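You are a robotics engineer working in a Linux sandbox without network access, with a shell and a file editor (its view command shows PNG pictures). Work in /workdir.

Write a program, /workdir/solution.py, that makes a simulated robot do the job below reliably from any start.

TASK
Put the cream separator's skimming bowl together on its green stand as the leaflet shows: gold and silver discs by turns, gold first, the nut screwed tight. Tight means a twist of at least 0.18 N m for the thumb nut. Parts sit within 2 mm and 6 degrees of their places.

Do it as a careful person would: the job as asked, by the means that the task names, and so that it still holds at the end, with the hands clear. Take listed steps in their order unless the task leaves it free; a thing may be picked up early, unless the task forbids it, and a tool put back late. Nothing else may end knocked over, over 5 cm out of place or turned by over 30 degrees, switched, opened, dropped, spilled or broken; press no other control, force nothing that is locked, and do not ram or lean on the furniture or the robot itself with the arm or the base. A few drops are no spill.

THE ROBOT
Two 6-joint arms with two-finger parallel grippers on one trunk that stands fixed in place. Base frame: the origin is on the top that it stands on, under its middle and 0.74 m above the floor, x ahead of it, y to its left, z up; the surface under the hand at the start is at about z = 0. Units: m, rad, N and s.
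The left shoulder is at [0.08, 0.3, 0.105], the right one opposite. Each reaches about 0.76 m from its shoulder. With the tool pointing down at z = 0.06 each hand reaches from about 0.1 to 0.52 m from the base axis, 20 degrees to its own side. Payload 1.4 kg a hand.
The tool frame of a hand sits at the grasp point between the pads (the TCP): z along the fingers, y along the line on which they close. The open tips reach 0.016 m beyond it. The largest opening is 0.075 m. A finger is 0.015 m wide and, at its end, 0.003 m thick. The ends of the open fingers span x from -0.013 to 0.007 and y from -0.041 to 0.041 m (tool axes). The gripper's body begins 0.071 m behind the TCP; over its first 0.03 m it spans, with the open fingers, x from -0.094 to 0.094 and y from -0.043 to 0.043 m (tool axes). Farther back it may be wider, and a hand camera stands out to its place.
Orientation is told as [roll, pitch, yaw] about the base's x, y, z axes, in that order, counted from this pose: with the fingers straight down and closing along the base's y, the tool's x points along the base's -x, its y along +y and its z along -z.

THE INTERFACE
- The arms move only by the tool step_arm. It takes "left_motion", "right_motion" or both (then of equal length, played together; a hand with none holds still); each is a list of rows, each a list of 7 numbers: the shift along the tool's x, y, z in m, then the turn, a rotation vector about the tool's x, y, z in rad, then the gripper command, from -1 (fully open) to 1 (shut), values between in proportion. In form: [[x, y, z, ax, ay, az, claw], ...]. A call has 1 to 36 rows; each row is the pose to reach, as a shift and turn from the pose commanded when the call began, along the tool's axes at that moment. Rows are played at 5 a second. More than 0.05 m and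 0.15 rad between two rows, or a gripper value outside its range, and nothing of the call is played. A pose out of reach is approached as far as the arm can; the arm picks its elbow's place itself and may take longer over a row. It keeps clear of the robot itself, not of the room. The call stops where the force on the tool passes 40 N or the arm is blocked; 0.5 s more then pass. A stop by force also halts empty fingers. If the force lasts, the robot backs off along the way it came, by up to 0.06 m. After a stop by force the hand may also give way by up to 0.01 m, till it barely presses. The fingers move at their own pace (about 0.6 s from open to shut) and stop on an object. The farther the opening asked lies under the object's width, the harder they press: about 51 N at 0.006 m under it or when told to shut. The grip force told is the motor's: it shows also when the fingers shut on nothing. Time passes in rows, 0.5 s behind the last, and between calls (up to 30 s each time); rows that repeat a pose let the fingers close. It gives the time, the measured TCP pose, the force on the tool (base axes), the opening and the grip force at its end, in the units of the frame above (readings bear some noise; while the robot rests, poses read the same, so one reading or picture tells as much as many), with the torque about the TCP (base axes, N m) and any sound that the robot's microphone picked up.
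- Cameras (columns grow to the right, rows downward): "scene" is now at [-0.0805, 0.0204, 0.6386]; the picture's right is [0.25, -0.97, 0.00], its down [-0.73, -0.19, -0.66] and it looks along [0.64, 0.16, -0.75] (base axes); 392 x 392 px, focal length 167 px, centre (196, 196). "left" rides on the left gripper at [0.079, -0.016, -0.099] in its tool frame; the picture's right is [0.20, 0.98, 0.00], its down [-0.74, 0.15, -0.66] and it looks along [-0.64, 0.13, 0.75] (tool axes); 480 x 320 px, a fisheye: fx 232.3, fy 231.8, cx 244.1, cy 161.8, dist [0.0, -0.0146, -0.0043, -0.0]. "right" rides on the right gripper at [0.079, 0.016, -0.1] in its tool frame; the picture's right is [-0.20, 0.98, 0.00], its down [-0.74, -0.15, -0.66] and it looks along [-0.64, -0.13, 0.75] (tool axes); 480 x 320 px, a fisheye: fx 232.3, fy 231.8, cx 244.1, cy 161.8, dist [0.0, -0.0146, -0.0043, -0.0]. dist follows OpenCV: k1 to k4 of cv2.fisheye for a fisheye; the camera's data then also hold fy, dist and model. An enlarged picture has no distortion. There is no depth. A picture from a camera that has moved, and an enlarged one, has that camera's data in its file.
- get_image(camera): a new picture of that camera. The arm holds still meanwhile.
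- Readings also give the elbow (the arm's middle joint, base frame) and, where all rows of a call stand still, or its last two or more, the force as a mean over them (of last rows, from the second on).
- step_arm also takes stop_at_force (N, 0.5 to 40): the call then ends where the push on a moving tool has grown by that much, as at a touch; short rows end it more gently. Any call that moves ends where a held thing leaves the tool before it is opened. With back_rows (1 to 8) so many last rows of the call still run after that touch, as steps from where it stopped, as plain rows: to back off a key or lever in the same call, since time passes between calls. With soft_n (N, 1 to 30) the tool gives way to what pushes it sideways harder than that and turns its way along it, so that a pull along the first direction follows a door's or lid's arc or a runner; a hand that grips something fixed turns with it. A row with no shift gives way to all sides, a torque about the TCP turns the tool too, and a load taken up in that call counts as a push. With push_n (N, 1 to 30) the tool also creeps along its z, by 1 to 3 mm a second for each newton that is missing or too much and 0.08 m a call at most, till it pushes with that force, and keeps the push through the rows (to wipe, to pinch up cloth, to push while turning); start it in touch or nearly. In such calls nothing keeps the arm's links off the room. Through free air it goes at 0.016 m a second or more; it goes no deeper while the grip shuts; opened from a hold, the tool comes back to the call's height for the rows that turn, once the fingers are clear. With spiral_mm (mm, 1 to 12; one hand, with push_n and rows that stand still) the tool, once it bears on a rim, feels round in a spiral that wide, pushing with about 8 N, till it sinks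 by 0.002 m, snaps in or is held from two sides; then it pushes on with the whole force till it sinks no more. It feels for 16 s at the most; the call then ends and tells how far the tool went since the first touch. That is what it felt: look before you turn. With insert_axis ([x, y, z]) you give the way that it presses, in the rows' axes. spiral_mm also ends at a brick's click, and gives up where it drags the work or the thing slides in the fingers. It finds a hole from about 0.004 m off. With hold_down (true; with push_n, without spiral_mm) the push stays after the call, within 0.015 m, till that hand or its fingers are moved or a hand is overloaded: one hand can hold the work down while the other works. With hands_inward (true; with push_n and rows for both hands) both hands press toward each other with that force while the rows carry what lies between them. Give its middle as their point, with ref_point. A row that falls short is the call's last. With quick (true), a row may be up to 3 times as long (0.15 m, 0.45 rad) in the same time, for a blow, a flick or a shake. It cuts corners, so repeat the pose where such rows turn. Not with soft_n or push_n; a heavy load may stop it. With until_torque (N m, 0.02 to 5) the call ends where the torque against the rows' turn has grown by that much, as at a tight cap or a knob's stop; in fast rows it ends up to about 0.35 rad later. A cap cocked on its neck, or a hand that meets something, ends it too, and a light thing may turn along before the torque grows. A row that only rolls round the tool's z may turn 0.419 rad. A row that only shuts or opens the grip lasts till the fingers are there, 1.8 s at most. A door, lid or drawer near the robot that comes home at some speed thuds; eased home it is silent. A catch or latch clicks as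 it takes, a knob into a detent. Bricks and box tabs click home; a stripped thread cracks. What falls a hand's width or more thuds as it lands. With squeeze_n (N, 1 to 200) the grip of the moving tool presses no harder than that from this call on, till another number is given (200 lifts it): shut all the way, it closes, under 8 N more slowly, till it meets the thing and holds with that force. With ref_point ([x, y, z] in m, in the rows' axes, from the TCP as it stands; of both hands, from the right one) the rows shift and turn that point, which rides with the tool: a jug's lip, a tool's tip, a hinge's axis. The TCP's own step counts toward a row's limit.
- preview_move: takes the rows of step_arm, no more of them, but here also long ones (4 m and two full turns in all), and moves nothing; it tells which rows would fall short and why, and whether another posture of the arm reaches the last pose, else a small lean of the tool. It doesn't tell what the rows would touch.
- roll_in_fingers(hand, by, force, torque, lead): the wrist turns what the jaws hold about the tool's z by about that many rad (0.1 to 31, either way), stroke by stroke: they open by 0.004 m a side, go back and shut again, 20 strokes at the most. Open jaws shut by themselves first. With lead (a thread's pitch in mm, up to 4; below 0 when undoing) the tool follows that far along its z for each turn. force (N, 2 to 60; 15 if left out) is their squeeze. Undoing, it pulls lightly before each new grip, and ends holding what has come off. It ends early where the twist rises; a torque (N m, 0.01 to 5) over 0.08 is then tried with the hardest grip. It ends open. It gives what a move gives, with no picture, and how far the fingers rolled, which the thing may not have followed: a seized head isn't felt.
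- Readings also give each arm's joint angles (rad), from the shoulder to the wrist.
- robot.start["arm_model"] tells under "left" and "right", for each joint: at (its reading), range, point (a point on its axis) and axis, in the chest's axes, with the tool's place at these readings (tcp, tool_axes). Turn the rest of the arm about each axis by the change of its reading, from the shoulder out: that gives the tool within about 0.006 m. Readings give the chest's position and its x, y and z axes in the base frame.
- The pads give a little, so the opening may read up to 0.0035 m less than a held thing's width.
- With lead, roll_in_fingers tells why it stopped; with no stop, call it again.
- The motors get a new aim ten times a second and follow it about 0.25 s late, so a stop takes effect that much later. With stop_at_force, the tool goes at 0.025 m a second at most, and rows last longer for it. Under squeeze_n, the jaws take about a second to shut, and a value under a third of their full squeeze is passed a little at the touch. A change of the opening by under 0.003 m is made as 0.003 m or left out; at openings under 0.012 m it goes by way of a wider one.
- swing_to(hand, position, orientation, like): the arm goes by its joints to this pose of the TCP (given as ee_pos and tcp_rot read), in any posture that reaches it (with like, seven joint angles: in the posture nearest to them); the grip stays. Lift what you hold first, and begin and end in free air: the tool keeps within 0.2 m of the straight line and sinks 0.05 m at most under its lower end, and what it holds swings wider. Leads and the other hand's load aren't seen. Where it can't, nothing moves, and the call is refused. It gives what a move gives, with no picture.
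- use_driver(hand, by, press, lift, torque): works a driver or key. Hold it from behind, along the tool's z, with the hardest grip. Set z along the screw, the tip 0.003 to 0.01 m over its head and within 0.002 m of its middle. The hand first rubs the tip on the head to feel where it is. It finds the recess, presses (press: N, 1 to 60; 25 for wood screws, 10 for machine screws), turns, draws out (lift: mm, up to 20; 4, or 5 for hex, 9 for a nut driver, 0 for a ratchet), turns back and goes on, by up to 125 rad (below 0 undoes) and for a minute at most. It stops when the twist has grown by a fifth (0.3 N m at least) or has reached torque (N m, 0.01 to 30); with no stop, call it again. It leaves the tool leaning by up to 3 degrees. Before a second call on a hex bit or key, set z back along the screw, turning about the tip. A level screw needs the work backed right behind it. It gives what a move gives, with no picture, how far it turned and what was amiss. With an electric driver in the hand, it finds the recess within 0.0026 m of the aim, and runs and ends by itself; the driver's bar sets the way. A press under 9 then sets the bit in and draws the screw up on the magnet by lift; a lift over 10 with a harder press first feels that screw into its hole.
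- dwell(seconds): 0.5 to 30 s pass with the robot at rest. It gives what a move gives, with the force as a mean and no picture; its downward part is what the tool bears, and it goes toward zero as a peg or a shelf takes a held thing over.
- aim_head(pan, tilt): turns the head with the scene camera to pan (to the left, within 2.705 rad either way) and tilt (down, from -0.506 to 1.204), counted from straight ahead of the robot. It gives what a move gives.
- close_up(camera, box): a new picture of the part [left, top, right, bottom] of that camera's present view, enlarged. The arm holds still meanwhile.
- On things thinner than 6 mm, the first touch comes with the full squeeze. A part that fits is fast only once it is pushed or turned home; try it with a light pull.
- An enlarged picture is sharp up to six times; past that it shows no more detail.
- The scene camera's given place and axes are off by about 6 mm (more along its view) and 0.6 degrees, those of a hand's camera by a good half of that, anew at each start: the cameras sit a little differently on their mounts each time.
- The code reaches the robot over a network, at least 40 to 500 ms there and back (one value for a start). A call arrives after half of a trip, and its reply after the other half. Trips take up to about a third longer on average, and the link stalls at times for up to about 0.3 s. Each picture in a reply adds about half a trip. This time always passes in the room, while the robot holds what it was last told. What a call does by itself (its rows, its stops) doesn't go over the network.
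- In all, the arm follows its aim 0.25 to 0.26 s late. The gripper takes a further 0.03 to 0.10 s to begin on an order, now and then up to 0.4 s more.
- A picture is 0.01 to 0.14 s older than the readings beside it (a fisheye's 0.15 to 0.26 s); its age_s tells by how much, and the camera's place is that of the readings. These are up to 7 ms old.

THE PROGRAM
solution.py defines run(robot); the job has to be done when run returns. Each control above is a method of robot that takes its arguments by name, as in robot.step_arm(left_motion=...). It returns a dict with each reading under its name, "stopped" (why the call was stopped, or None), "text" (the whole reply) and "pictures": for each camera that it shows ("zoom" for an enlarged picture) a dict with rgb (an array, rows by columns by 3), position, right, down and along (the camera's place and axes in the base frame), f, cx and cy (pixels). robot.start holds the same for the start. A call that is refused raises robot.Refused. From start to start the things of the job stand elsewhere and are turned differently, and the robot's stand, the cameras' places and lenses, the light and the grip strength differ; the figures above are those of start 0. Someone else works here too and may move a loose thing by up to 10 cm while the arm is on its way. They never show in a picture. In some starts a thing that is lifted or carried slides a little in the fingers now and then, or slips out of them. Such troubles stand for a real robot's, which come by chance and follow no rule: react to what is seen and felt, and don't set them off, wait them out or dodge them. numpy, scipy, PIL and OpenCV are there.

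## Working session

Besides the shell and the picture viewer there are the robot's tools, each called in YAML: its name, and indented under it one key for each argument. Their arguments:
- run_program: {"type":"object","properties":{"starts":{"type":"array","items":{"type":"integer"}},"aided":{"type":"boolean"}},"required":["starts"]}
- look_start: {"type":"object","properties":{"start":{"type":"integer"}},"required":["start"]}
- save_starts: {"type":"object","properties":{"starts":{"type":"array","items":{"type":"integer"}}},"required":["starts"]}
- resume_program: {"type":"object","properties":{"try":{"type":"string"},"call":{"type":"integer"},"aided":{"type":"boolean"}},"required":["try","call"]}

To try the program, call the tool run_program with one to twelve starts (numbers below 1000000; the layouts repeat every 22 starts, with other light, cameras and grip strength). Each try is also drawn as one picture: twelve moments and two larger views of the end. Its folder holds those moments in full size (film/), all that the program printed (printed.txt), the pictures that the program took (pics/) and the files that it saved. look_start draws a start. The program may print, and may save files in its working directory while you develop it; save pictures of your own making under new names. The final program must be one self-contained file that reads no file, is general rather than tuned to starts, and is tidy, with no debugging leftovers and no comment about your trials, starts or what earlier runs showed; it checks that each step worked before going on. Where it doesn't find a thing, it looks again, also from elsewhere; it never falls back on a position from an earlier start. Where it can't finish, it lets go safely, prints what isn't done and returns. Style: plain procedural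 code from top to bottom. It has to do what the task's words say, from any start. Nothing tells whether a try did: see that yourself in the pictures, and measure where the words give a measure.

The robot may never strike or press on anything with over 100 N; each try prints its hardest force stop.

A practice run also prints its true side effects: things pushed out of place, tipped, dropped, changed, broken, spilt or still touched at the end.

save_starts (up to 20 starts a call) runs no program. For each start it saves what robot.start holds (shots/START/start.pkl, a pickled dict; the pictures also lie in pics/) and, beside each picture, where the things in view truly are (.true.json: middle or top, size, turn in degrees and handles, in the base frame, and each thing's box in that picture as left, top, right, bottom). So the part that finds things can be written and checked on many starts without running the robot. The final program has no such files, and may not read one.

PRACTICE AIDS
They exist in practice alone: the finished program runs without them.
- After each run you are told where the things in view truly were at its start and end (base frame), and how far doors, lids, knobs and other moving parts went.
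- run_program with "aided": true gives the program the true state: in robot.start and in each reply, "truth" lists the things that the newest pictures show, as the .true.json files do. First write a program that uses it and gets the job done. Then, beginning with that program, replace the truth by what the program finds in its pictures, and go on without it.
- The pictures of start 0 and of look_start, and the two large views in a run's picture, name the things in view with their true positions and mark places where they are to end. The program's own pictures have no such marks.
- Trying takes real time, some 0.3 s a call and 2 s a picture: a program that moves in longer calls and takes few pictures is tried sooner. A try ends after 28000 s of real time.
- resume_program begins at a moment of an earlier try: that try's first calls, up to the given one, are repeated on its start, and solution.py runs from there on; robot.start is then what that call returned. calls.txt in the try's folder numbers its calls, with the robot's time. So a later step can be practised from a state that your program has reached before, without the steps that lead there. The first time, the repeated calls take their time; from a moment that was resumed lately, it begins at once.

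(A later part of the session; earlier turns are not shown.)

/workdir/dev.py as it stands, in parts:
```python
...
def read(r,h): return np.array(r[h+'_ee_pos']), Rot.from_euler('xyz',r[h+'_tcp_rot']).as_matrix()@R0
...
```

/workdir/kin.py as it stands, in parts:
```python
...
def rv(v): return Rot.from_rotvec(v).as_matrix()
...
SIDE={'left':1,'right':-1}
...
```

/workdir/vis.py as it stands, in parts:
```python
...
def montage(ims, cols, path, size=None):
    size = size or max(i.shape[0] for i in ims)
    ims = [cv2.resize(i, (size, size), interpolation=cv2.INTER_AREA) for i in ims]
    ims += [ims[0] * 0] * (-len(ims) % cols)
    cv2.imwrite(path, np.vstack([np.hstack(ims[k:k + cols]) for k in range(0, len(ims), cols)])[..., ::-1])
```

View /workdir/tmp/a.png

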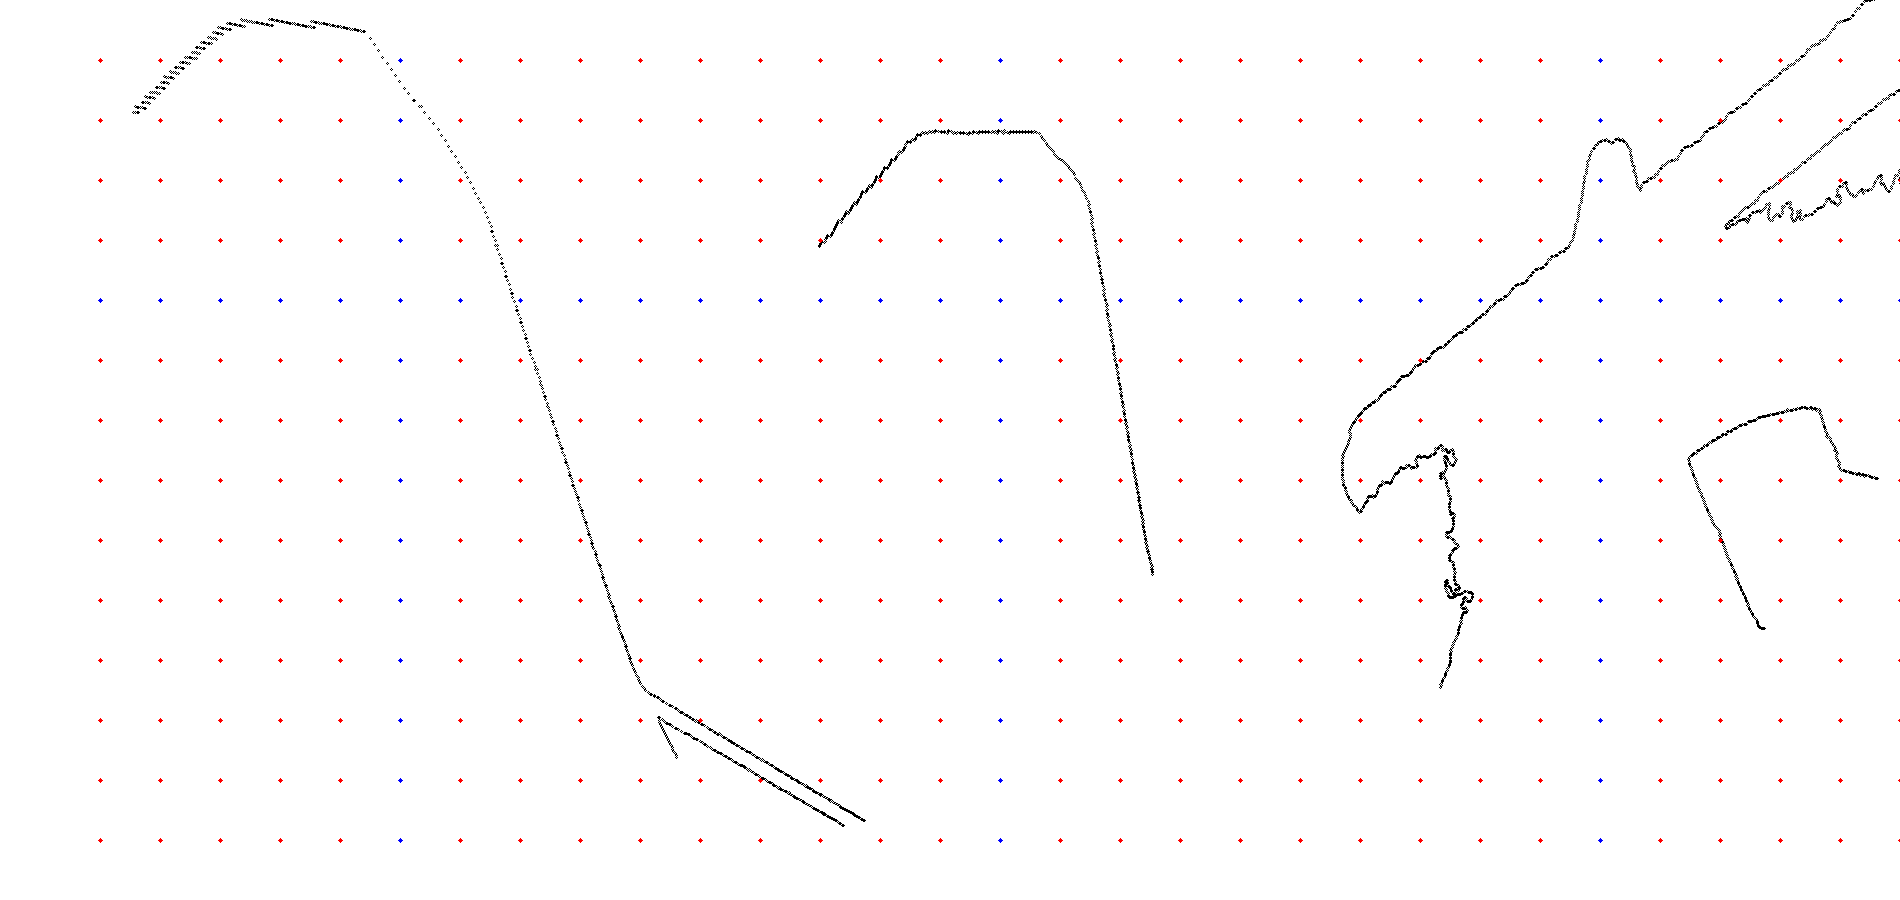

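```bash
cd /workdir; cat > cal7.py <<'E'
from cal1 import *
import dev
from scipy.optimize import least_squares
L=pickle.load(open('runs/006_start2/log.pkl','rb'))
# nominal mounts averaged over the starts
MT={}
for h in SIDE:
    C=[];A=[]
    for s in range(20):
        d=pickle.load(open(f'shots/{s}/start.pkl','rb'));p,R=dev.read(d,h);c=d['pictures'][h]
        C.append(R.T@(c['position']-p));A.append(R.T@np.c_[c['right'],c['down'],c['along']])
    MT[h]=np.mean(C,0),Rot.from_matrix(A).mean().as_matrix()
    print(h,np.round(MT[h][0],5),np.round(np.std(C,0),5),np.round(Rot.from_matrix(MT[h][1]).as_rotvec(),4))
pickle.dump(MT,open('tmp/mount.pkl','wb'))
C0,A0=MT['left'];data=[]
for i,sgn in [(20,-1),(24,-1),(25,1)]:
    pic=L[i]['pic'];rgb=cv2.GaussianBlur(pic['rgb'].astype(np.float32),(0,0),.8)
    m=((rgb[...,1]<(105 if sgn<0 else 78))&(rgb[...,0]>rgb[...,1])).astype(np.uint8)
    m=cv2.morphologyEx(m,cv2.MORPH_OPEN,np.ones((3,3)))
    c=max(cv2.findContours(m,0,1)[0],key=len)[:,0].astype(float)
    c=c[(c[:,1]<445)]
    if i!=20: data.append((pic,sgn,c))
def poly(x,sgn):
    P=np.array([[x[0],0,x[1]],[x[2],0,x[3]],[x[4],0,16],[5,0,16],[x[5],x[6],x[7]],[x[8],x[9],x[10]],[x[11],x[12],x[13]]])
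    P[:,1]=sgn*(37.5+P[:,1]);return P*1e-3
def proj(pic,P,x):
    v=(P-C0-x[14:17]*1e-3)@A0@rv(x[17:20]);return v[:,:2]/v[:,2:]*pic['f']+[pic['cx']-.5,pic['cy']-.5]
def res(x):
    r=[]
    for pic,sgn,c in data:
        u=proj(pic,poly(x,sgn),x);a,b=u[:-1],u[1:]
        t=np.clip(((c[:,None]-a)*(b-a)).sum(2)/((b-a)**2).sum(1),0,1)
        r+=list(np.linalg.norm(c[:,None]-a-t[...,None]*(b-a),axis=2).min(1))
    return np.r_[r,(x-x0)[:17]*.5,x[17:]/.003,(x[[1,13]]-x0[[1,13]])*30]
x0=np.array([-16,0,-6,14.8,-4,5,1.2,16,5.5,2.3,14.5,7,7,-10,0,-2,0,0,0,0.])
s=least_squares(res,x0,loss='soft_l1');print(np.round(s.x,3),np.sqrt(np.mean(s.fun**2)))
ims=[]
for pic,sgn,c in data:
    im=cv2.resize(pic['rgb'][230:470,130:370],None,fx=3,fy=3);u=(proj(pic,poly(s.x,sgn),s.x)-[130,230]+.5)*3
    cv2.polylines(im,[u.astype(int)],False,(0,255,255),1);ims.append(im)
montage(ims,2,'tmp/a.png',600)
E
python3 cal7.py
```

```text
left [ 0.07908 -0.01633 -0.09855] [0.00027 0.00034 0.00014] [-0.5998 -0.4876  1.3041]
right [ 0.07901  0.01629 -0.0996 ] [0.00057 0.00042 0.00039] [-0.5149 -0.6321  1.6899]
[-1.50648e+02  0.00000e+00 -9.66930e+01  5.64810e+01  7.47960e+01
 -5.38320e+01 -2.17700e+00 -1.03860e+01 -9.13830e+01 -6.71100e+00
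  1.26640e+02 -8.15850e+01  1.02620e+01 -1.00000e+01 -8.90710e+01
  2.39800e+00  3.85720e+01  2.00000e-03 -2.50000e-02 -2.00000e-03] 10.675104155009238
```

View /workdir/tmp/a.png

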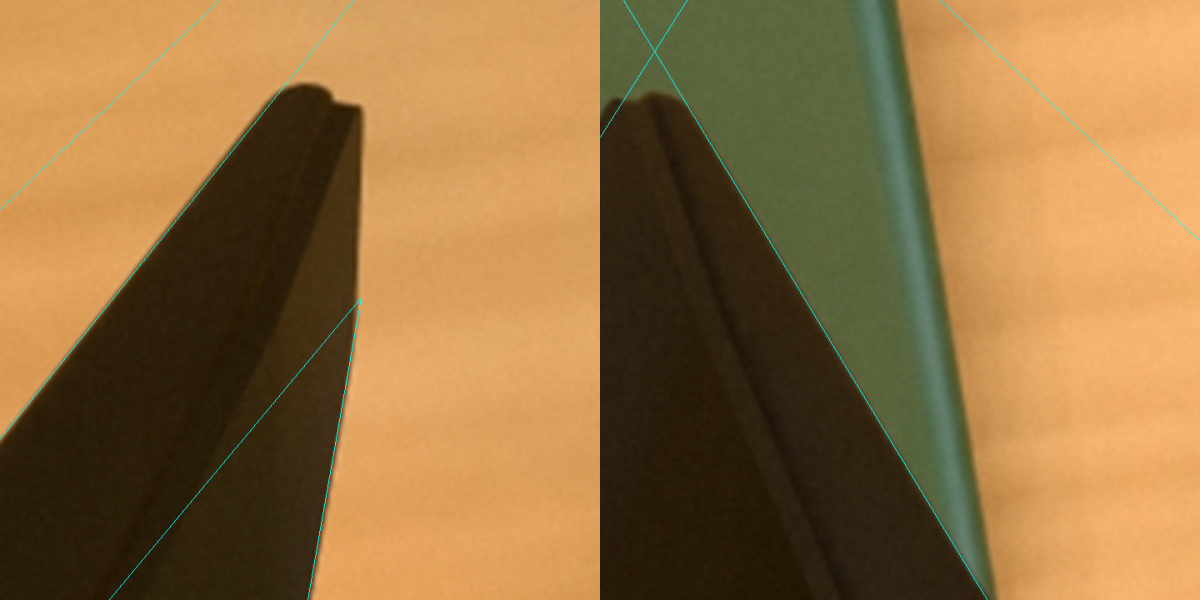

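```bash
cd /workdir; python3 - <<'E'
s=open('cal7.py').read()
s=s.replace("c=c[(c[:,1]<445)]","c=c[(c[:,1]<425)]").replace("for h in SIDE:\n    C=[]","for h in SIDE:\n    C=[]")
s=s.replace("x0=np.array([-16,0,-6,14.8,-4,5,1.2,16,5.5,2.3,14.5,7,7,-10,0,-2,0,0,0,0.])\n","""x0=np.array([-18,0,-6,14.8,-4,5,1.2,16,5.5,2.3,14.5,7,7,-10,0,-2,0,0,0,0.])
def r0(d):
    x=x0.copy();x[14:17]=d
    return np.r_[proj(data[0][0],poly(x,-1),x)[3]-[275.2,272.4],proj(data[1][0],poly(x,1),x)[3]-[136,270]]
s=least_squares(r0,[0,0,0]);print(s.x,s.fun);x0[14:17]=s.x
""").replace("(x-x0)[:17]*.5","(x-x0)[:17]*2").replace("print(np.round(s.x,3)","print(np.round(s.x,3).tolist()").replace("[230:470,130:370]","[230:470,80:320]").replace("-[130,230]+.5","-[80,230]+.5")
open('cal7.py','w').write(s)
E
python3 cal7.py
```

```text
left [ 0.07908 -0.01633 -0.09855] [0.00027 0.00034 0.00014] [-0.5998 -0.4876  1.3041]
right [ 0.07901  0.01629 -0.0996 ] [0.00057 0.00042 0.00039] [-0.5149 -0.6321  1.6899]
[ 2.51601908 -1.52283432 -0.02815704] [-0.00698781  0.04066901  0.00759547 -0.04420554]
[-17.917, -0.0, -5.557, 11.769, -1.666, 3.317, 113.672, -31.48, 5.512, -41.426, 43.662, 7.947, 19.79, -9.997, 6.127, -2.728, -0.276, 0.001, 0.009, 0.004] 16.40071861720501
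```

View /workdir/tmp/a.png

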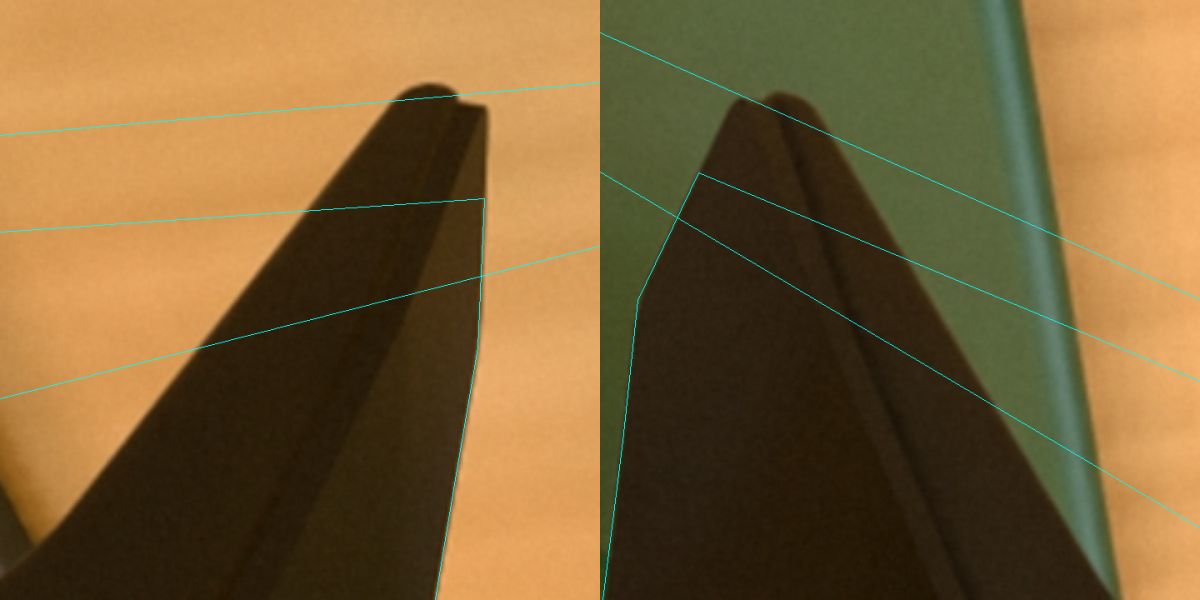

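```bash
cd /workdir; sed -i 's/c=c\[(c\[:,1\]<425)\]/c=c[(c[:,1]<425)\&(c[:,1]>255)\&(c[:,0]>(115 if sgn<0 else 70))\&(c[:,0]<300)]/; s/loss=.soft_l1./loss="cauchy",f_scale=3/; s/(x-x0)\[:17\]\*2/(x-x0)[:17]*.7/' cal7.py; python3 cal7.py
```

```text
left [ 0.07908 -0.01633 -0.09855] [0.00027 0.00034 0.00014] [-0.5998 -0.4876  1.3041]
right [ 0.07901  0.01629 -0.0996 ] [0.00057 0.00042 0.00039] [-0.5149 -0.6321  1.6899]
[ 2.51601908 -1.52283432 -0.02815704] [-0.00698781  0.04066901  0.00759547 -0.04420554]
[-19.456, 0.001, -5.948, 15.278, -4.787, 6.071, 1.868, 15.666, 5.905, 2.816, 14.99, 5.703, 7.368, -10.0, 3.02, -1.364, -0.358, -0.001, -0.001, 0.001] 0.3572585636646267
```

View /workdir/tmp/a.png

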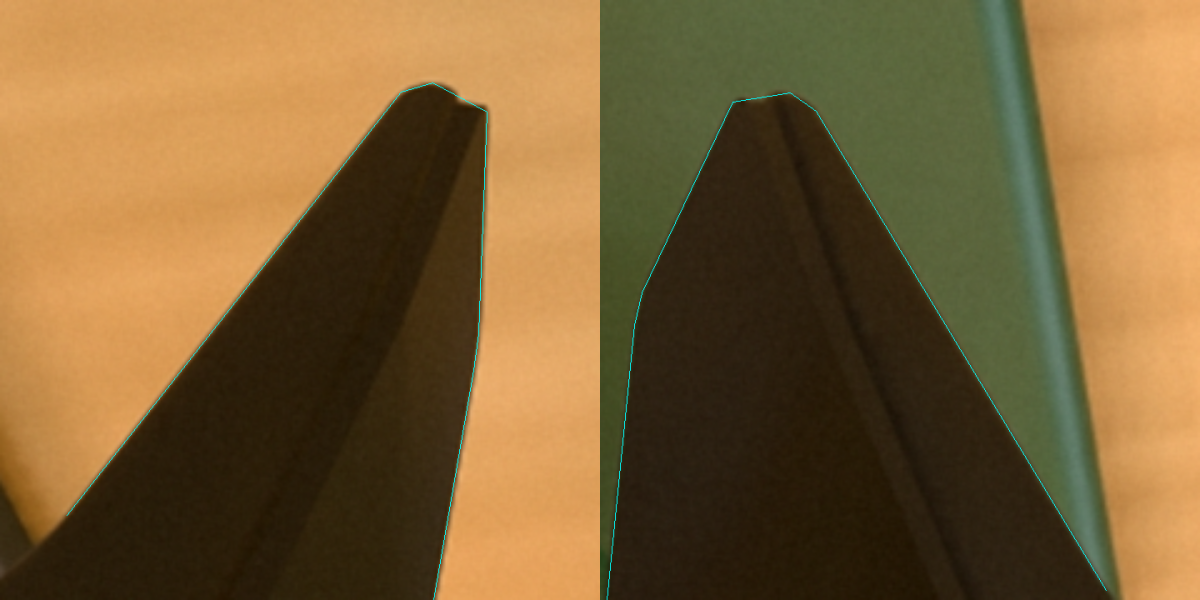

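```bash
cd /workdir && ls && cat kin.py && cat dev.py
```

```text
__pycache__
cal1.py
cal2.py
cal3.py
cal4.py
cal5.py
cal6.py
cal7.py
dev.py
kin.py
pics
runs
shots
solution.py
start0
tmp
tools_m.py
vis.py
import numpy as np, pickle
from scipy.spatial.transform import Rotation as Rot
from scipy.optimize import least_squares
R0=np.diag([-1.,1,-1])
def rv(v): return Rot.from_rotvec(v).as_matrix()
def fk(m,q,chest=np.array([0,0,.105])):
    R=np.eye(3);t=np.zeros(3)
    for i in range(7):
        a=np.array(m['axis'][i])
        if not a.any(): continue
        p=np.array(m['point'][i]);Ri=rv(a/np.linalg.norm(a)*(q[i]-m['at'][i]))
        t=t+R@(p-Ri@p);R=R@Ri
    return R@np.array(m['tcp'])+t+chest, R@np.array(m['tool_axes']).T
def ik(m,p,R,q0=None):
    idx=[0,1,3,4,5,6]
    lo=np.array(m['range'])[idx,0];hi=np.array(m['range'])[idx,1]
    def full(x):
        q=np.zeros(7);q[idx]=x;return q
    def f(x):
        pp,RR=fk(m,full(x));return np.r_[pp-p,0.2*Rot.from_matrix(RR@R.T).as_rotvec()]
    x0=np.array(m['at'] if q0 is None else q0)[idx]
    s=least_squares(f,np.clip(x0,lo+1e-3,hi-1e-3),bounds=(lo,hi))
    return full(s.x),np.linalg.norm(s.fun)
def pose(yaw,lean,roll=0):
    return rv([0,0,yaw])@rv([0,-lean,0])@R0@rv([0,0,roll])

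SIDE={'left':1,'right':-1}
WR=np.array([-.044,0,-.1663])
LO=np.array([-2.5,-1.536,.035,-1.536,-1.536,-2.059]);HI=np.array([2.5,2.059,3.054,1.536,1.536,2.059])
def aik(h,p,R):
    W=p+R@WR-[.06,.3*SIDE[h],.105]
    az=np.arctan2(W[1],W[0]);Q=rv([0,0,-az])@R
    psi=np.arctan2(Q[0,2],Q[2,2])%(2*np.pi)
    r=np.hypot(W[0],W[1])-.074*np.sin(psi)-.02;z=W[2]-.074*np.cos(psi)
    c=(r*r+z*z-.264**2-.2522**2)/(2*.264*.2522)
    if abs(c)>1: return None
    e=np.arccos(c);a=np.arctan2(r,z)-np.arctan2(.2522*np.sin(e),.264+.2522*c)
    return np.array([az,a,e+.24,psi-a-e-.24,-np.arcsin(Q[1,2]),np.arctan2(Q[1,0],Q[1,1])])
def afk(h,q):
    az,a,e,w,s,ro=q;psi=a+e+w;f=a+e-.24
    r=.02+.264*np.sin(a)+.2522*np.sin(f)+.074*np.sin(psi);z=.264*np.cos(a)+.2522*np.cos(f)+.074*np.cos(psi)
    R=rv([0,0,az])@rv([0,psi,0])@rv([s,0,0])@rv([0,0,ro])
    return np.array([.06+r*np.cos(az),.3*SIDE[h]+r*np.sin(az),.105+z])-R@WR,R
def ok(h,p,R,m=.03):
    q=aik(h,np.array(p),R);return q is not None and np.all(q>LO+m) and np.all(q<HI-m) and q[2]>.45
import numpy as np, pickle, time
from scipy.spatial.transform import Rotation as Rot
from kin import *
SY={'left':.3,'right':-.3}
def read(r,h): return np.array(r[h+'_ee_pos']), Rot.from_euler('xyz',r[h+'_tcp_rot']).as_matrix()@R0
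class Dev:
    def __init__(s,robot):
        s.r=robot;s.last=robot.start;s.log=[];s.M=robot.start.get('arm_model') or pickle.load(open('/workdir/shots/0/start.pkl','rb'))['arm_model']
        s.cmd={h:read(s.last,h) for h in SY};s.claw={h:-1 for h in SY}
        s.mount={}
        d=pickle.load(open('/workdir/shots/0/start.pkl','rb'))
        for h in SY:
            p,R=read(d,h);c=d['pictures'][h]
            s.mount[h]=(R.T@(c['position']-p),R.T@np.c_[c['right'],c['down'],c['along']])
    def go(s,hold=0,step=0.045,quiet=True,kw={},**T):
        n=1;D={}
        for h,(p,R) in T.items():
            if not ok(h,p,R,0): print('unreachable',h,p)
            pm,Rm=read(s.last,h)
            if np.linalg.norm(pm-s.cmd[h][0])>.008: s.cmd[h]=pm,Rm
            p0,Rc=s.cmd[h];D[h]=aik(h,p0,Rc),aik(h,np.array(p),R)
        while True:
            a={};good=True
            for h,(q0,q1) in D.items():
                p0,Rc=s.cmd[h];P=[afk(h,q0+(q1-q0)*k/n) for k in range(n+1)]
                for (pa,Ra),(pb,Rb) in zip(P,P[1:]):
                    if np.linalg.norm(pa-pb)>step or Rot.from_matrix(Ra.T@Rb).magnitude()>.135: good=False
                a[h+'_motion']=[[*(Rc.T@(p-p0)),*Rot.from_matrix(Rc.T@R).as_rotvec(),s.claw[h]] for p,R in P[1:]+[P[-1]]*hold]
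            if good: break
            n+=1
        s.last=s.r.step_arm(**a,**kw)
        for h,(p,R) in T.items():
            s.cmd[h]=(np.array(p),R)
            if not quiet or s.last['stopped']: s.rep(h)
            if s.last['stopped']: s.cmd[h]=read(s.last,h)
    def rep(s,h):
        p,R=s.cmd[h];pm,Rm=read(s.last,h)
        print(h,np.round(p,4),'err',np.round((pm-p)*1e3,1),np.round(np.degrees(Rot.from_matrix(Rm@R.T).as_rotvec()),1),s.last['stopped'],s.last[h+'_contact_force'],s.last[h+'_gripper_width'],s.last['clock'])
    def shot(s,h,P,rad,tag):
        p,R=read(s.last,h);c=p+R@s.mount[h][0];A=R@s.mount[h][1]
        v=A.T@(np.array(P)-c);d=np.linalg.norm(v);th=np.arccos(v[2]/d);u=v[:2]/max(1e-9,np.hypot(*v[:2]))*th*232+[244,162]
        k=max(232*rad/d,20)
        box=[int(max(0,u[0]-k)),int(max(0,u[1]-k)),int(min(480,u[0]+k)),int(min(320,u[1]+k))]
        s.zoom(h,box,tag)
    def zoom(s,h,box,tag):
        try: r=s.r.close_up(camera=h,box=box)
        except Exception as e: print('refused',tag,box,e);return
        s.log.append(dict(tag=tag,cam=h,box=box,state={k:v for k,v in s.last.items() if k!='pictures'},pic=r['pictures']['zoom'],truth=r.get('truth')))
    def save(s): pickle.dump(s.log,open('log.pkl','wb'))
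```

```bash
cd /workdir && cat vis.py && cat solution.py && nproc && free -g
```

```text
import cv2
import numpy as np
from scipy.spatial.transform import Rotation

UP = np.array([0.0, 0.0, 1.0])

# Outer profiles (radius, height in mm; weight of the circle as an edge), from the foot upward.
PROFILES = {
    "disc": [(0, 0, 0), (27, 0, 1), (27, 2, 1), (15, 14, .5), (13.5, 14, .5), (13.5, 15.6, .7), (11, 15.6, 1), (11, 5, 0), (0, 5, 0)],
    "divider": [(0, 0, 0), (27, 0, 1), (27, 2, 1), (15, 14, .5), (13.5, 14, .5), (13.5, 30, 1), (11, 30, 1), (11, 5, 0), (0, 5, 0)],
    "distributor": [(0, 0, 0), (24.5, 0, .5), (24.5, 1.5, 1), (13.2, 13.2, .7), (13.2, 14.8, .7), (10.5, 14.8, .7), (10.5, 53.9, 1),
                    (8.4, 57.9, 1), (6.4, 57.9, 1), (6.4, 5, 0), (0, 5, 0)],
    "hood": [(0, 0, 0), (31.5, 0, 1), (31.5, 38, 1), (17.5, 52, 1), (17.5, 66, 1), (16.5, 67, 1), (6.5, 67, 1), (6.5, 40, 0), (0, 40, 0)],
    "nut": [(0, 0, 0), (13.2, 0, .3), (14.7, 1.5, .5), (14.7, 12.4, .5), (13.2, 14, 1), (6.15, 14, 1), (6.15, 1, 0), (0, 1, 0)],
    "ring": [(28.1, 0, 1), (31.2, 0, 1), (32, .8, 1), (32, 4.2, 1), (31.2, 5, .5), (28.1, 5, .5), (27.3, 4.2, 1), (27.3, .8, 1), (28.1, 0, 0)],
    "peg": [(0, 0, 0), (13, 0, 1), (13, 22, 1), (9.8, 22, .5), (9.8, 26, .3), (6.5, 30, 1), (0, 30, 0)],
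    "stand": [(0, 27, 0), (36, 27, 1), (36, 40.1, 1), (33.2, 40.1, 1), (32.25, 32.4, .5), (26.45, 32.4, .5), (24.45, 37.1, 1), (6, 37.1, 1),
              (6, 107, .3), (6, 118, 0), (4.75, 121, 1), (0, 121, 0)],
}


def unit(v):
    return v / np.linalg.norm(v, axis=-1, keepdims=True)


def turn(rotvec):
    return Rotation.from_rotvec(rotvec).as_matrix()


def frame_about(axis, toward):
    """Axes whose z is axis and whose x points as nearly as possible along toward."""
    y = unit(np.cross(axis, toward))
    return np.column_stack([np.cross(y, axis), y, axis])


def hidden_by(body, points, eye):
    """Which points the body hides from the eye."""
    axes = frame_about(body["axis"], eye - body["foot"])
    p = (points - body["foot"]) @ axes * 1e3
    d = unit((eye - points) @ axes)
    shape = np.array(body["shape"])
    (r0, z0), (r1, z1) = shape[:-1, :2].T, shape[1:, :2].T
    nr, nz = z1 - z0, r0 - r1
    k = nr * r0 + nz * z0 - nz * p[:, 2:]
    m = nz * d[:, 2:]
    a = nr ** 2 * (d[:, :1] ** 2 + d[:, 1:2] ** 2) - m * m
    b = nr ** 2 * (p[:, :1] * d[:, :1] + p[:, 1:2] * d[:, 1:2]) + k * m
    c = nr ** 2 * (p[:, :1] ** 2 + p[:, 1:2] ** 2) - k * k
    square = np.where(nr == 0, 0.0, b * b - a * c)
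    hidden = np.zeros(len(points), bool)
    for sign in (-1, 1):
        t = (-b + sign * np.sqrt(np.abs(square))) / (a + 1e-12)
        r = np.hypot(p[:, :1] + t * d[:, :1], p[:, 1:2] + t * d[:, 1:2])
        along = ((r - r0) * (r1 - r0) + (p[:, 2:] + t * d[:, 2:] - z0) * nr) / (nr ** 2 + nz ** 2)
        hidden |= ((square >= 0) & (t > 0.4) & (along >= 0) & (along <= 1) & ((k - m * t) * nr >= 0)).any(axis=1)
    return hidden


def outline(body, eye, spacing=2.0):
    """The body's visible edges: points, their directions, weights and places in the profile."""
    axes = frame_about(body["axis"], eye - body["foot"])
    far, _, high = (eye - body["foot"]) @ axes * 1e3
    shape = np.array(body["shape"], float)
    rows = []
    for i, (r, z, weight) in enumerate(shape):
        if weight > 0:
            n = max(12, int(2 * np.pi * r / spacing))
            a = (np.arange(n) + 0.5) * 2 * np.pi / n
            rows.append(np.column_stack([r * np.cos(a), r * np.sin(a), 0 * a + z, -np.sin(a), np.cos(a), 0 * a, 0 * a + weight, 0 * a + i]))
    for i, ((r0, z0, _), (r1, z1, _)) in enumerate(zip(shape, shape[1:])):
        n = int(np.hypot(r1 - r0, z1 - z0) / spacing)
        if z1 <= z0 or n == 0:
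            continue
        cos = (r0 - (r0 - r1) * (high - z0) / (z1 - z0)) / max(far, 1e-6)
        if abs(cos) < 1:
            s = (np.arange(n) + 0.5) / n
            r = r0 + s * (r1 - r0) + 0.01
            for sin in (np.sqrt(1 - cos * cos), -np.sqrt(1 - cos * cos)):
                way = unit(np.array([(r1 - r0) * cos, (r1 - r0) * sin, z1 - z0]))
                rows.append(np.column_stack([r * cos, r * sin, z0 + s * (z1 - z0), np.tile(way, (n, 1)), 0 * s + 1, i + s]))
    rows = np.vstack(rows)
    points = rows[:, :3] @ axes.T * 1e-3 + body["foot"]
    seen = ~hidden_by(body, points, eye)
    return points[seen], rows[seen, 3:6] @ axes.T, rows[seen, 6], rows[seen, 7]


def make_view(pic, eye, axes):
    """A close-up with its camera's place, made ready for edge searches."""
    tone = np.sqrt(pic["rgb"].astype(np.float32) / 255 + 0.01)
    return {"rgb": pic["rgb"], "tone": cv2.GaussianBlur(tone, (0, 0), 0.7), "f": pic["f"],
            "centre": np.array([pic["cx"], pic["cy"]]) - 0.5, "eye": eye, "axes": axes,
            "free": np.ones(tone.shape[:2], bool)}


def project(view, points):
    v = (points - view["eye"]) @ view["axes"]
    return v[..., :2] / np.maximum(v[..., 2:], 1e-3) * view["f"] + view["centre"]


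def edges_in_view(view, body, others=(), spacing=2.0):
    points, ways, weights, places = outline(body, view["eye"], spacing)
    pixels = project(view, points)
    size = len(view["free"])
    keep = ((pixels > 3) & (pixels < size - 4)).all(axis=1)
    keep[keep] = view["free"][pixels[keep, 1].astype(int), pixels[keep, 0].astype(int)]
    for other in others:
        keep &= ~hidden_by(other, points, view["eye"])
    points, pixels = points[keep], pixels[keep]
    tangents = unit(project(view, points + 1e-4 * ways[keep]) - pixels)
    return points, pixels, tangents[:, ::-1] * [1, -1], weights[keep], places[keep]


def edge_peaks(view, pixels, normals, reach):
    """Offsets and strengths of the picture's edges along each normal."""
    steps = np.arange(-reach - 2, reach + 3, dtype=np.float32)
    line = pixels[:, None] + steps[:, None] * normals[:, None]
    side = normals[:, None, ::-1] * [1, -1]
    tone = sum(cv2.remap(view["tone"], (line + s * side).astype(np.float32), None, cv2.INTER_LINEAR, borderMode=cv2.BORDER_REPLICATE)
               for s in (-2, 0, 2)) / 3
    slope = np.linalg.norm(tone[:, 2:] - tone[:, :-2], axis=2)
    before, here, after = slope[:, :-2], slope[:, 1:-1], slope[:, 2:]
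    peak = (here > before) & (here >= after)
    offsets = steps[2:-2] + np.where(peak, 0.5 * (before - after) / np.minimum(before - 2 * here + after, -1e-9), 0)
    return offsets, peak * here ** 2 / (here ** 2 + 0.04 ** 2)


def pixel_slopes(view, points, normals):
    """How far each edge moves along its normal (pixels) for each metre that its point moves."""
    v = (points - view["eye"]) @ view["axes"]
    g = np.column_stack([normals, -(normals * v[:, :2]).sum(axis=1) / v[:, 2]]) * view["f"] / v[:, 2:]
    return g @ view["axes"].T


def fit_body(view, body, others=(), blur=6.0, shift=0.02, tilt=0.15, spacing=2.0):
    """The pose near the given one that lays the body's edges on the picture's, with a score from 0 to 1."""
    first, body = body, dict(body, score=0.0)
    prior = np.diag([shift ** -2] * 3 + [tilt ** -2] * 3)
    for sigma in (blur, blur / 2.5, 1.2):
        points, pixels, normals, weights, _ = edges_in_view(view, body, others, spacing)
        if len(points) < 20:
            return body
        offsets, strengths = edge_peaks(view, pixels, normals, int(2.5 * sigma) + 2)
        g = pixel_slopes(view, points, normals)
        slopes = np.hstack([g, np.cross(points - body["foot"], g)])
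        gone = np.r_[body["foot"] - first["foot"], np.cross(first["axis"], body["axis"])]
        step = np.zeros(6)
        for s in sigma * np.array([1, 1, 0.85, 0.7, 0.6, 0.6]):
            match = strengths * np.exp(-0.5 * ((offsets - (slopes @ step)[:, None]) / s) ** 2)
            share = match * (weights / (match.sum(axis=1) + 0.15))[:, None] / (8 * s * s)
            info = slopes.T @ (slopes * share.sum(axis=1)[:, None]) + prior
            step = np.linalg.solve(info, slopes.T @ (share * offsets).sum(axis=1) - prior @ gone)
        body["foot"] = body["foot"] + step[:3]
        body["axis"] = turn(step[3:]) @ body["axis"]
    match = strengths * np.exp(-0.5 * ((offsets - (slopes @ step)[:, None]) / 1.0) ** 2)
    body["score"] = float(weights @ match.max(axis=1) / weights.sum())
    body["seen"] = float(weights.sum() * spacing)
    body["info"] = info
    return body


def direction_maps(view, shrink):
    """For eight directions, how much each pixel of the shrunk picture looks like an edge across it."""
    if shrink not in view:
        small = cv2.resize(view["tone"], None, fx=1 / shrink, fy=1 / shrink, interpolation=cv2.INTER_AREA)
        gx, gy = cv2.Sobel(small, cv2.CV_32F, 1, 0) / 4, cv2.Sobel(small, cv2.CV_32F, 0, 1) / 4
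        xx, xy, yy = (gx * gx).sum(axis=2), (gx * gy).sum(axis=2), (gy * gy).sum(axis=2)
        maps = []
        for a in np.arange(8) * np.pi / 8:
            across = np.cos(a) ** 2 * xx + np.sin(2 * a) * xy + np.sin(a) ** 2 * yy
            maps.append(cv2.GaussianBlur((across / (xx + yy + 1e-9)) ** 3 * across / (across + 0.06 ** 2), (0, 0), 0.7))
        view[shrink] = np.array(maps, np.float32)
    return view[shrink]


def likely_shifts(view, body, others, reach, count):
    """The best few guesses of the body's pose, shifted across the view by up to reach."""
    depth = (body["foot"] - view["eye"]) @ view["axes"][:, 2]
    scale = view["f"] / depth
    shrink = max(1, int(round(scale * 0.0011)))
    n = int(reach * scale / shrink) + 1
    maps = np.pad(direction_maps(view, shrink), ((0, 0), (n, n + 1), (n, n + 1)))
    _, pixels, normals, weights, _ = edges_in_view(view, body, others, 3.0)
    bins = np.round(np.arctan2(normals[:, 1], normals[:, 0]) * 8 / np.pi).astype(int) % 8
    total = np.zeros((2 * n + 1, 2 * n + 1), np.float32)
    for (u, v), k, weight in zip(((pixels + 0.5) / shrink).astype(int), bins, weights):
        total += weight * maps[k, v:v + 2 * n + 1, u:u + 2 * n + 1]
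    rows, cols = np.nonzero(total == cv2.dilate(total, np.ones((5, 5), np.uint8)))
    best = np.argsort(-total[rows, cols])[:count]
    return [dict(body, foot=body["foot"] + view["axes"][:, :2] @ [cols[i] - n, rows[i] - n] * shrink / scale,
                 rough=total[rows[i], cols[i]] / max(weights.sum(), 1)) for i in best]


def draw(view, bodies, scale=2):
    im = cv2.resize(view["rgb"], None, fx=scale, fy=scale, interpolation=cv2.INTER_CUBIC)
    for b in bodies:
        for u in edges_in_view(view, b, [o for o in bodies if o is not b], 2.5)[1]:
            cv2.circle(im, tuple(int(round(x)) for x in ((u + .5) * scale - .5) * 16), 16, (0, 255, 255), -1, cv2.LINE_AA, 4)
    cv2.putText(im, ' '.join('%.2f' % b.get('score', 0) for b in bodies), (5, 22), 0, .7, (255, 0, 255), 2)
    return im


def montage(ims, cols, path, size=None):
    size = size or max(i.shape[0] for i in ims)
    ims = [cv2.resize(i, (size, size), interpolation=cv2.INTER_AREA) for i in ims]
    ims += [ims[0] * 0] * (-len(ims) % cols)
    cv2.imwrite(path, np.vstack([np.hstack(ims[k:k + cols]) for k in range(0, len(ims), cols)])[..., ::-1])
import sys; sys.path.insert(0,'/workdir')
from dev import *
def run(robot):
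    D=Dev(robot)
    def side(h,c,back,z,lean,dyaw=0):
        yaw=np.arctan2(c[1]-SY[h],c[0]-.06)+dyaw
        return np.array([c[0]-back*np.cos(yaw),c[1]-back*np.sin(yaw),z]),pose(yaw,lean)
    def up(t): return t[0]+[0,0,.09],t[1]
    st=[.403,.051];hood=[.48,-.293];dist=[.382,-.214];nut=[.312,-.273];div=[.474,-.077];disc=[.286,.216];ring=[.287,-.214];gd=[.249,.324]
    a=side('left',st,.06,.125,.7);b=side('right',hood,.065,.085,.6)
    D.go(left=up(a),right=up(b));D.go(left=a,right=b,hold=1)
    D.shot('left',[*st,.11],.022,'spindle');D.shot('left',[*st,.04],.045,'bowl');D.shot('left',[*st,.07],.075,'stand')
    D.shot('right',[*hood,.042],.05,'bowl hood');D.shot('right',[*hood,.065],.028,'hood top');D.shot('right',[*dist,.037],.04,'distributor')
    a=side('left',st,.075,.075,.65,-.3);b=side('right',nut,.04,.06,.6)
    D.go(right=(up(b)[0],b[1]));D.go(left=a,right=b,hold=1)
    D.shot('left',[*st,.035],.045,'bowl');D.shot('left',[*st,.06],.075,'stand')
    D.shot('right',[*nut,.015],.025,'thumb nut');D.shot('right',[*dist,.037],.04,'distributor');D.shot('right',[*hood,.042],.05,'bowl hood')
    a=side('left',disc,.055,.06,.6,-.1);b=side('right',ring,.03,.065,.6,.2)
    D.go(left=(D.cmd['left'][0]+[-.03,0,.05],D.cmd['left'][1]),right=b);D.go(left=(a[0]+[0,0,.05],a[1]));D.go(left=a,hold=1)
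    D.shot('left',[*disc,.026],.035,'plain disc');D.shot('left',[.376,.217,.026],.035,'plain disc')
    D.shot('right',[*ring,.02],.04,'rubber ring');D.shot('right',[*dist,.037],.04,'distributor');D.shot('right',[*dist,.06],.018,'dist top')
    a=side('left',gd,.045,.055,.6);b=side('right',div,.05,.085,.65)
    D.go(left=a,right=(D.cmd['right'][0]+[0,0,.07],D.cmd['right'][1]));D.go(right=(b[0]+[0,0,.05],b[1]));D.go(right=b,hold=1)
    D.shot('left',[*gd,.016],.035,'studded disc');D.shot('right',[*div,.022],.035,'dividing disc')
    # fingers of the left hand seen by the right camera
    D.go(left=([.2,.25,.17],pose(0,.3)),right=([.33,-.15,.17],pose(.5,.5)))
    for yl in(-1.57,-.3):
        L=np.array([.27,.03,.13])
        D.go(left=(L,pose(yl,0)),right=([.25,-.085,.12],pose(1.35,.7)),hold=1)
        D.shot('right',L+[0,0,.04],.085,'lf');D.shot('right',L,.05,'lf')
        D.zoom('left',[150,90,215,155],'tipL');D.zoom('left',[285,110,350,175],'tipR')
    D.claw['left']=1;D.go(left=D.cmd['left'],hold=3)
    D.shot('right',L,.03,'lf');D.zoom('left',[200,100,290,190],'shut')
    D.save()
2
               total        used        free      shared  buff/cache   available
Mem:               3           0           3           0           0           3
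Swap:              0           0           0
```

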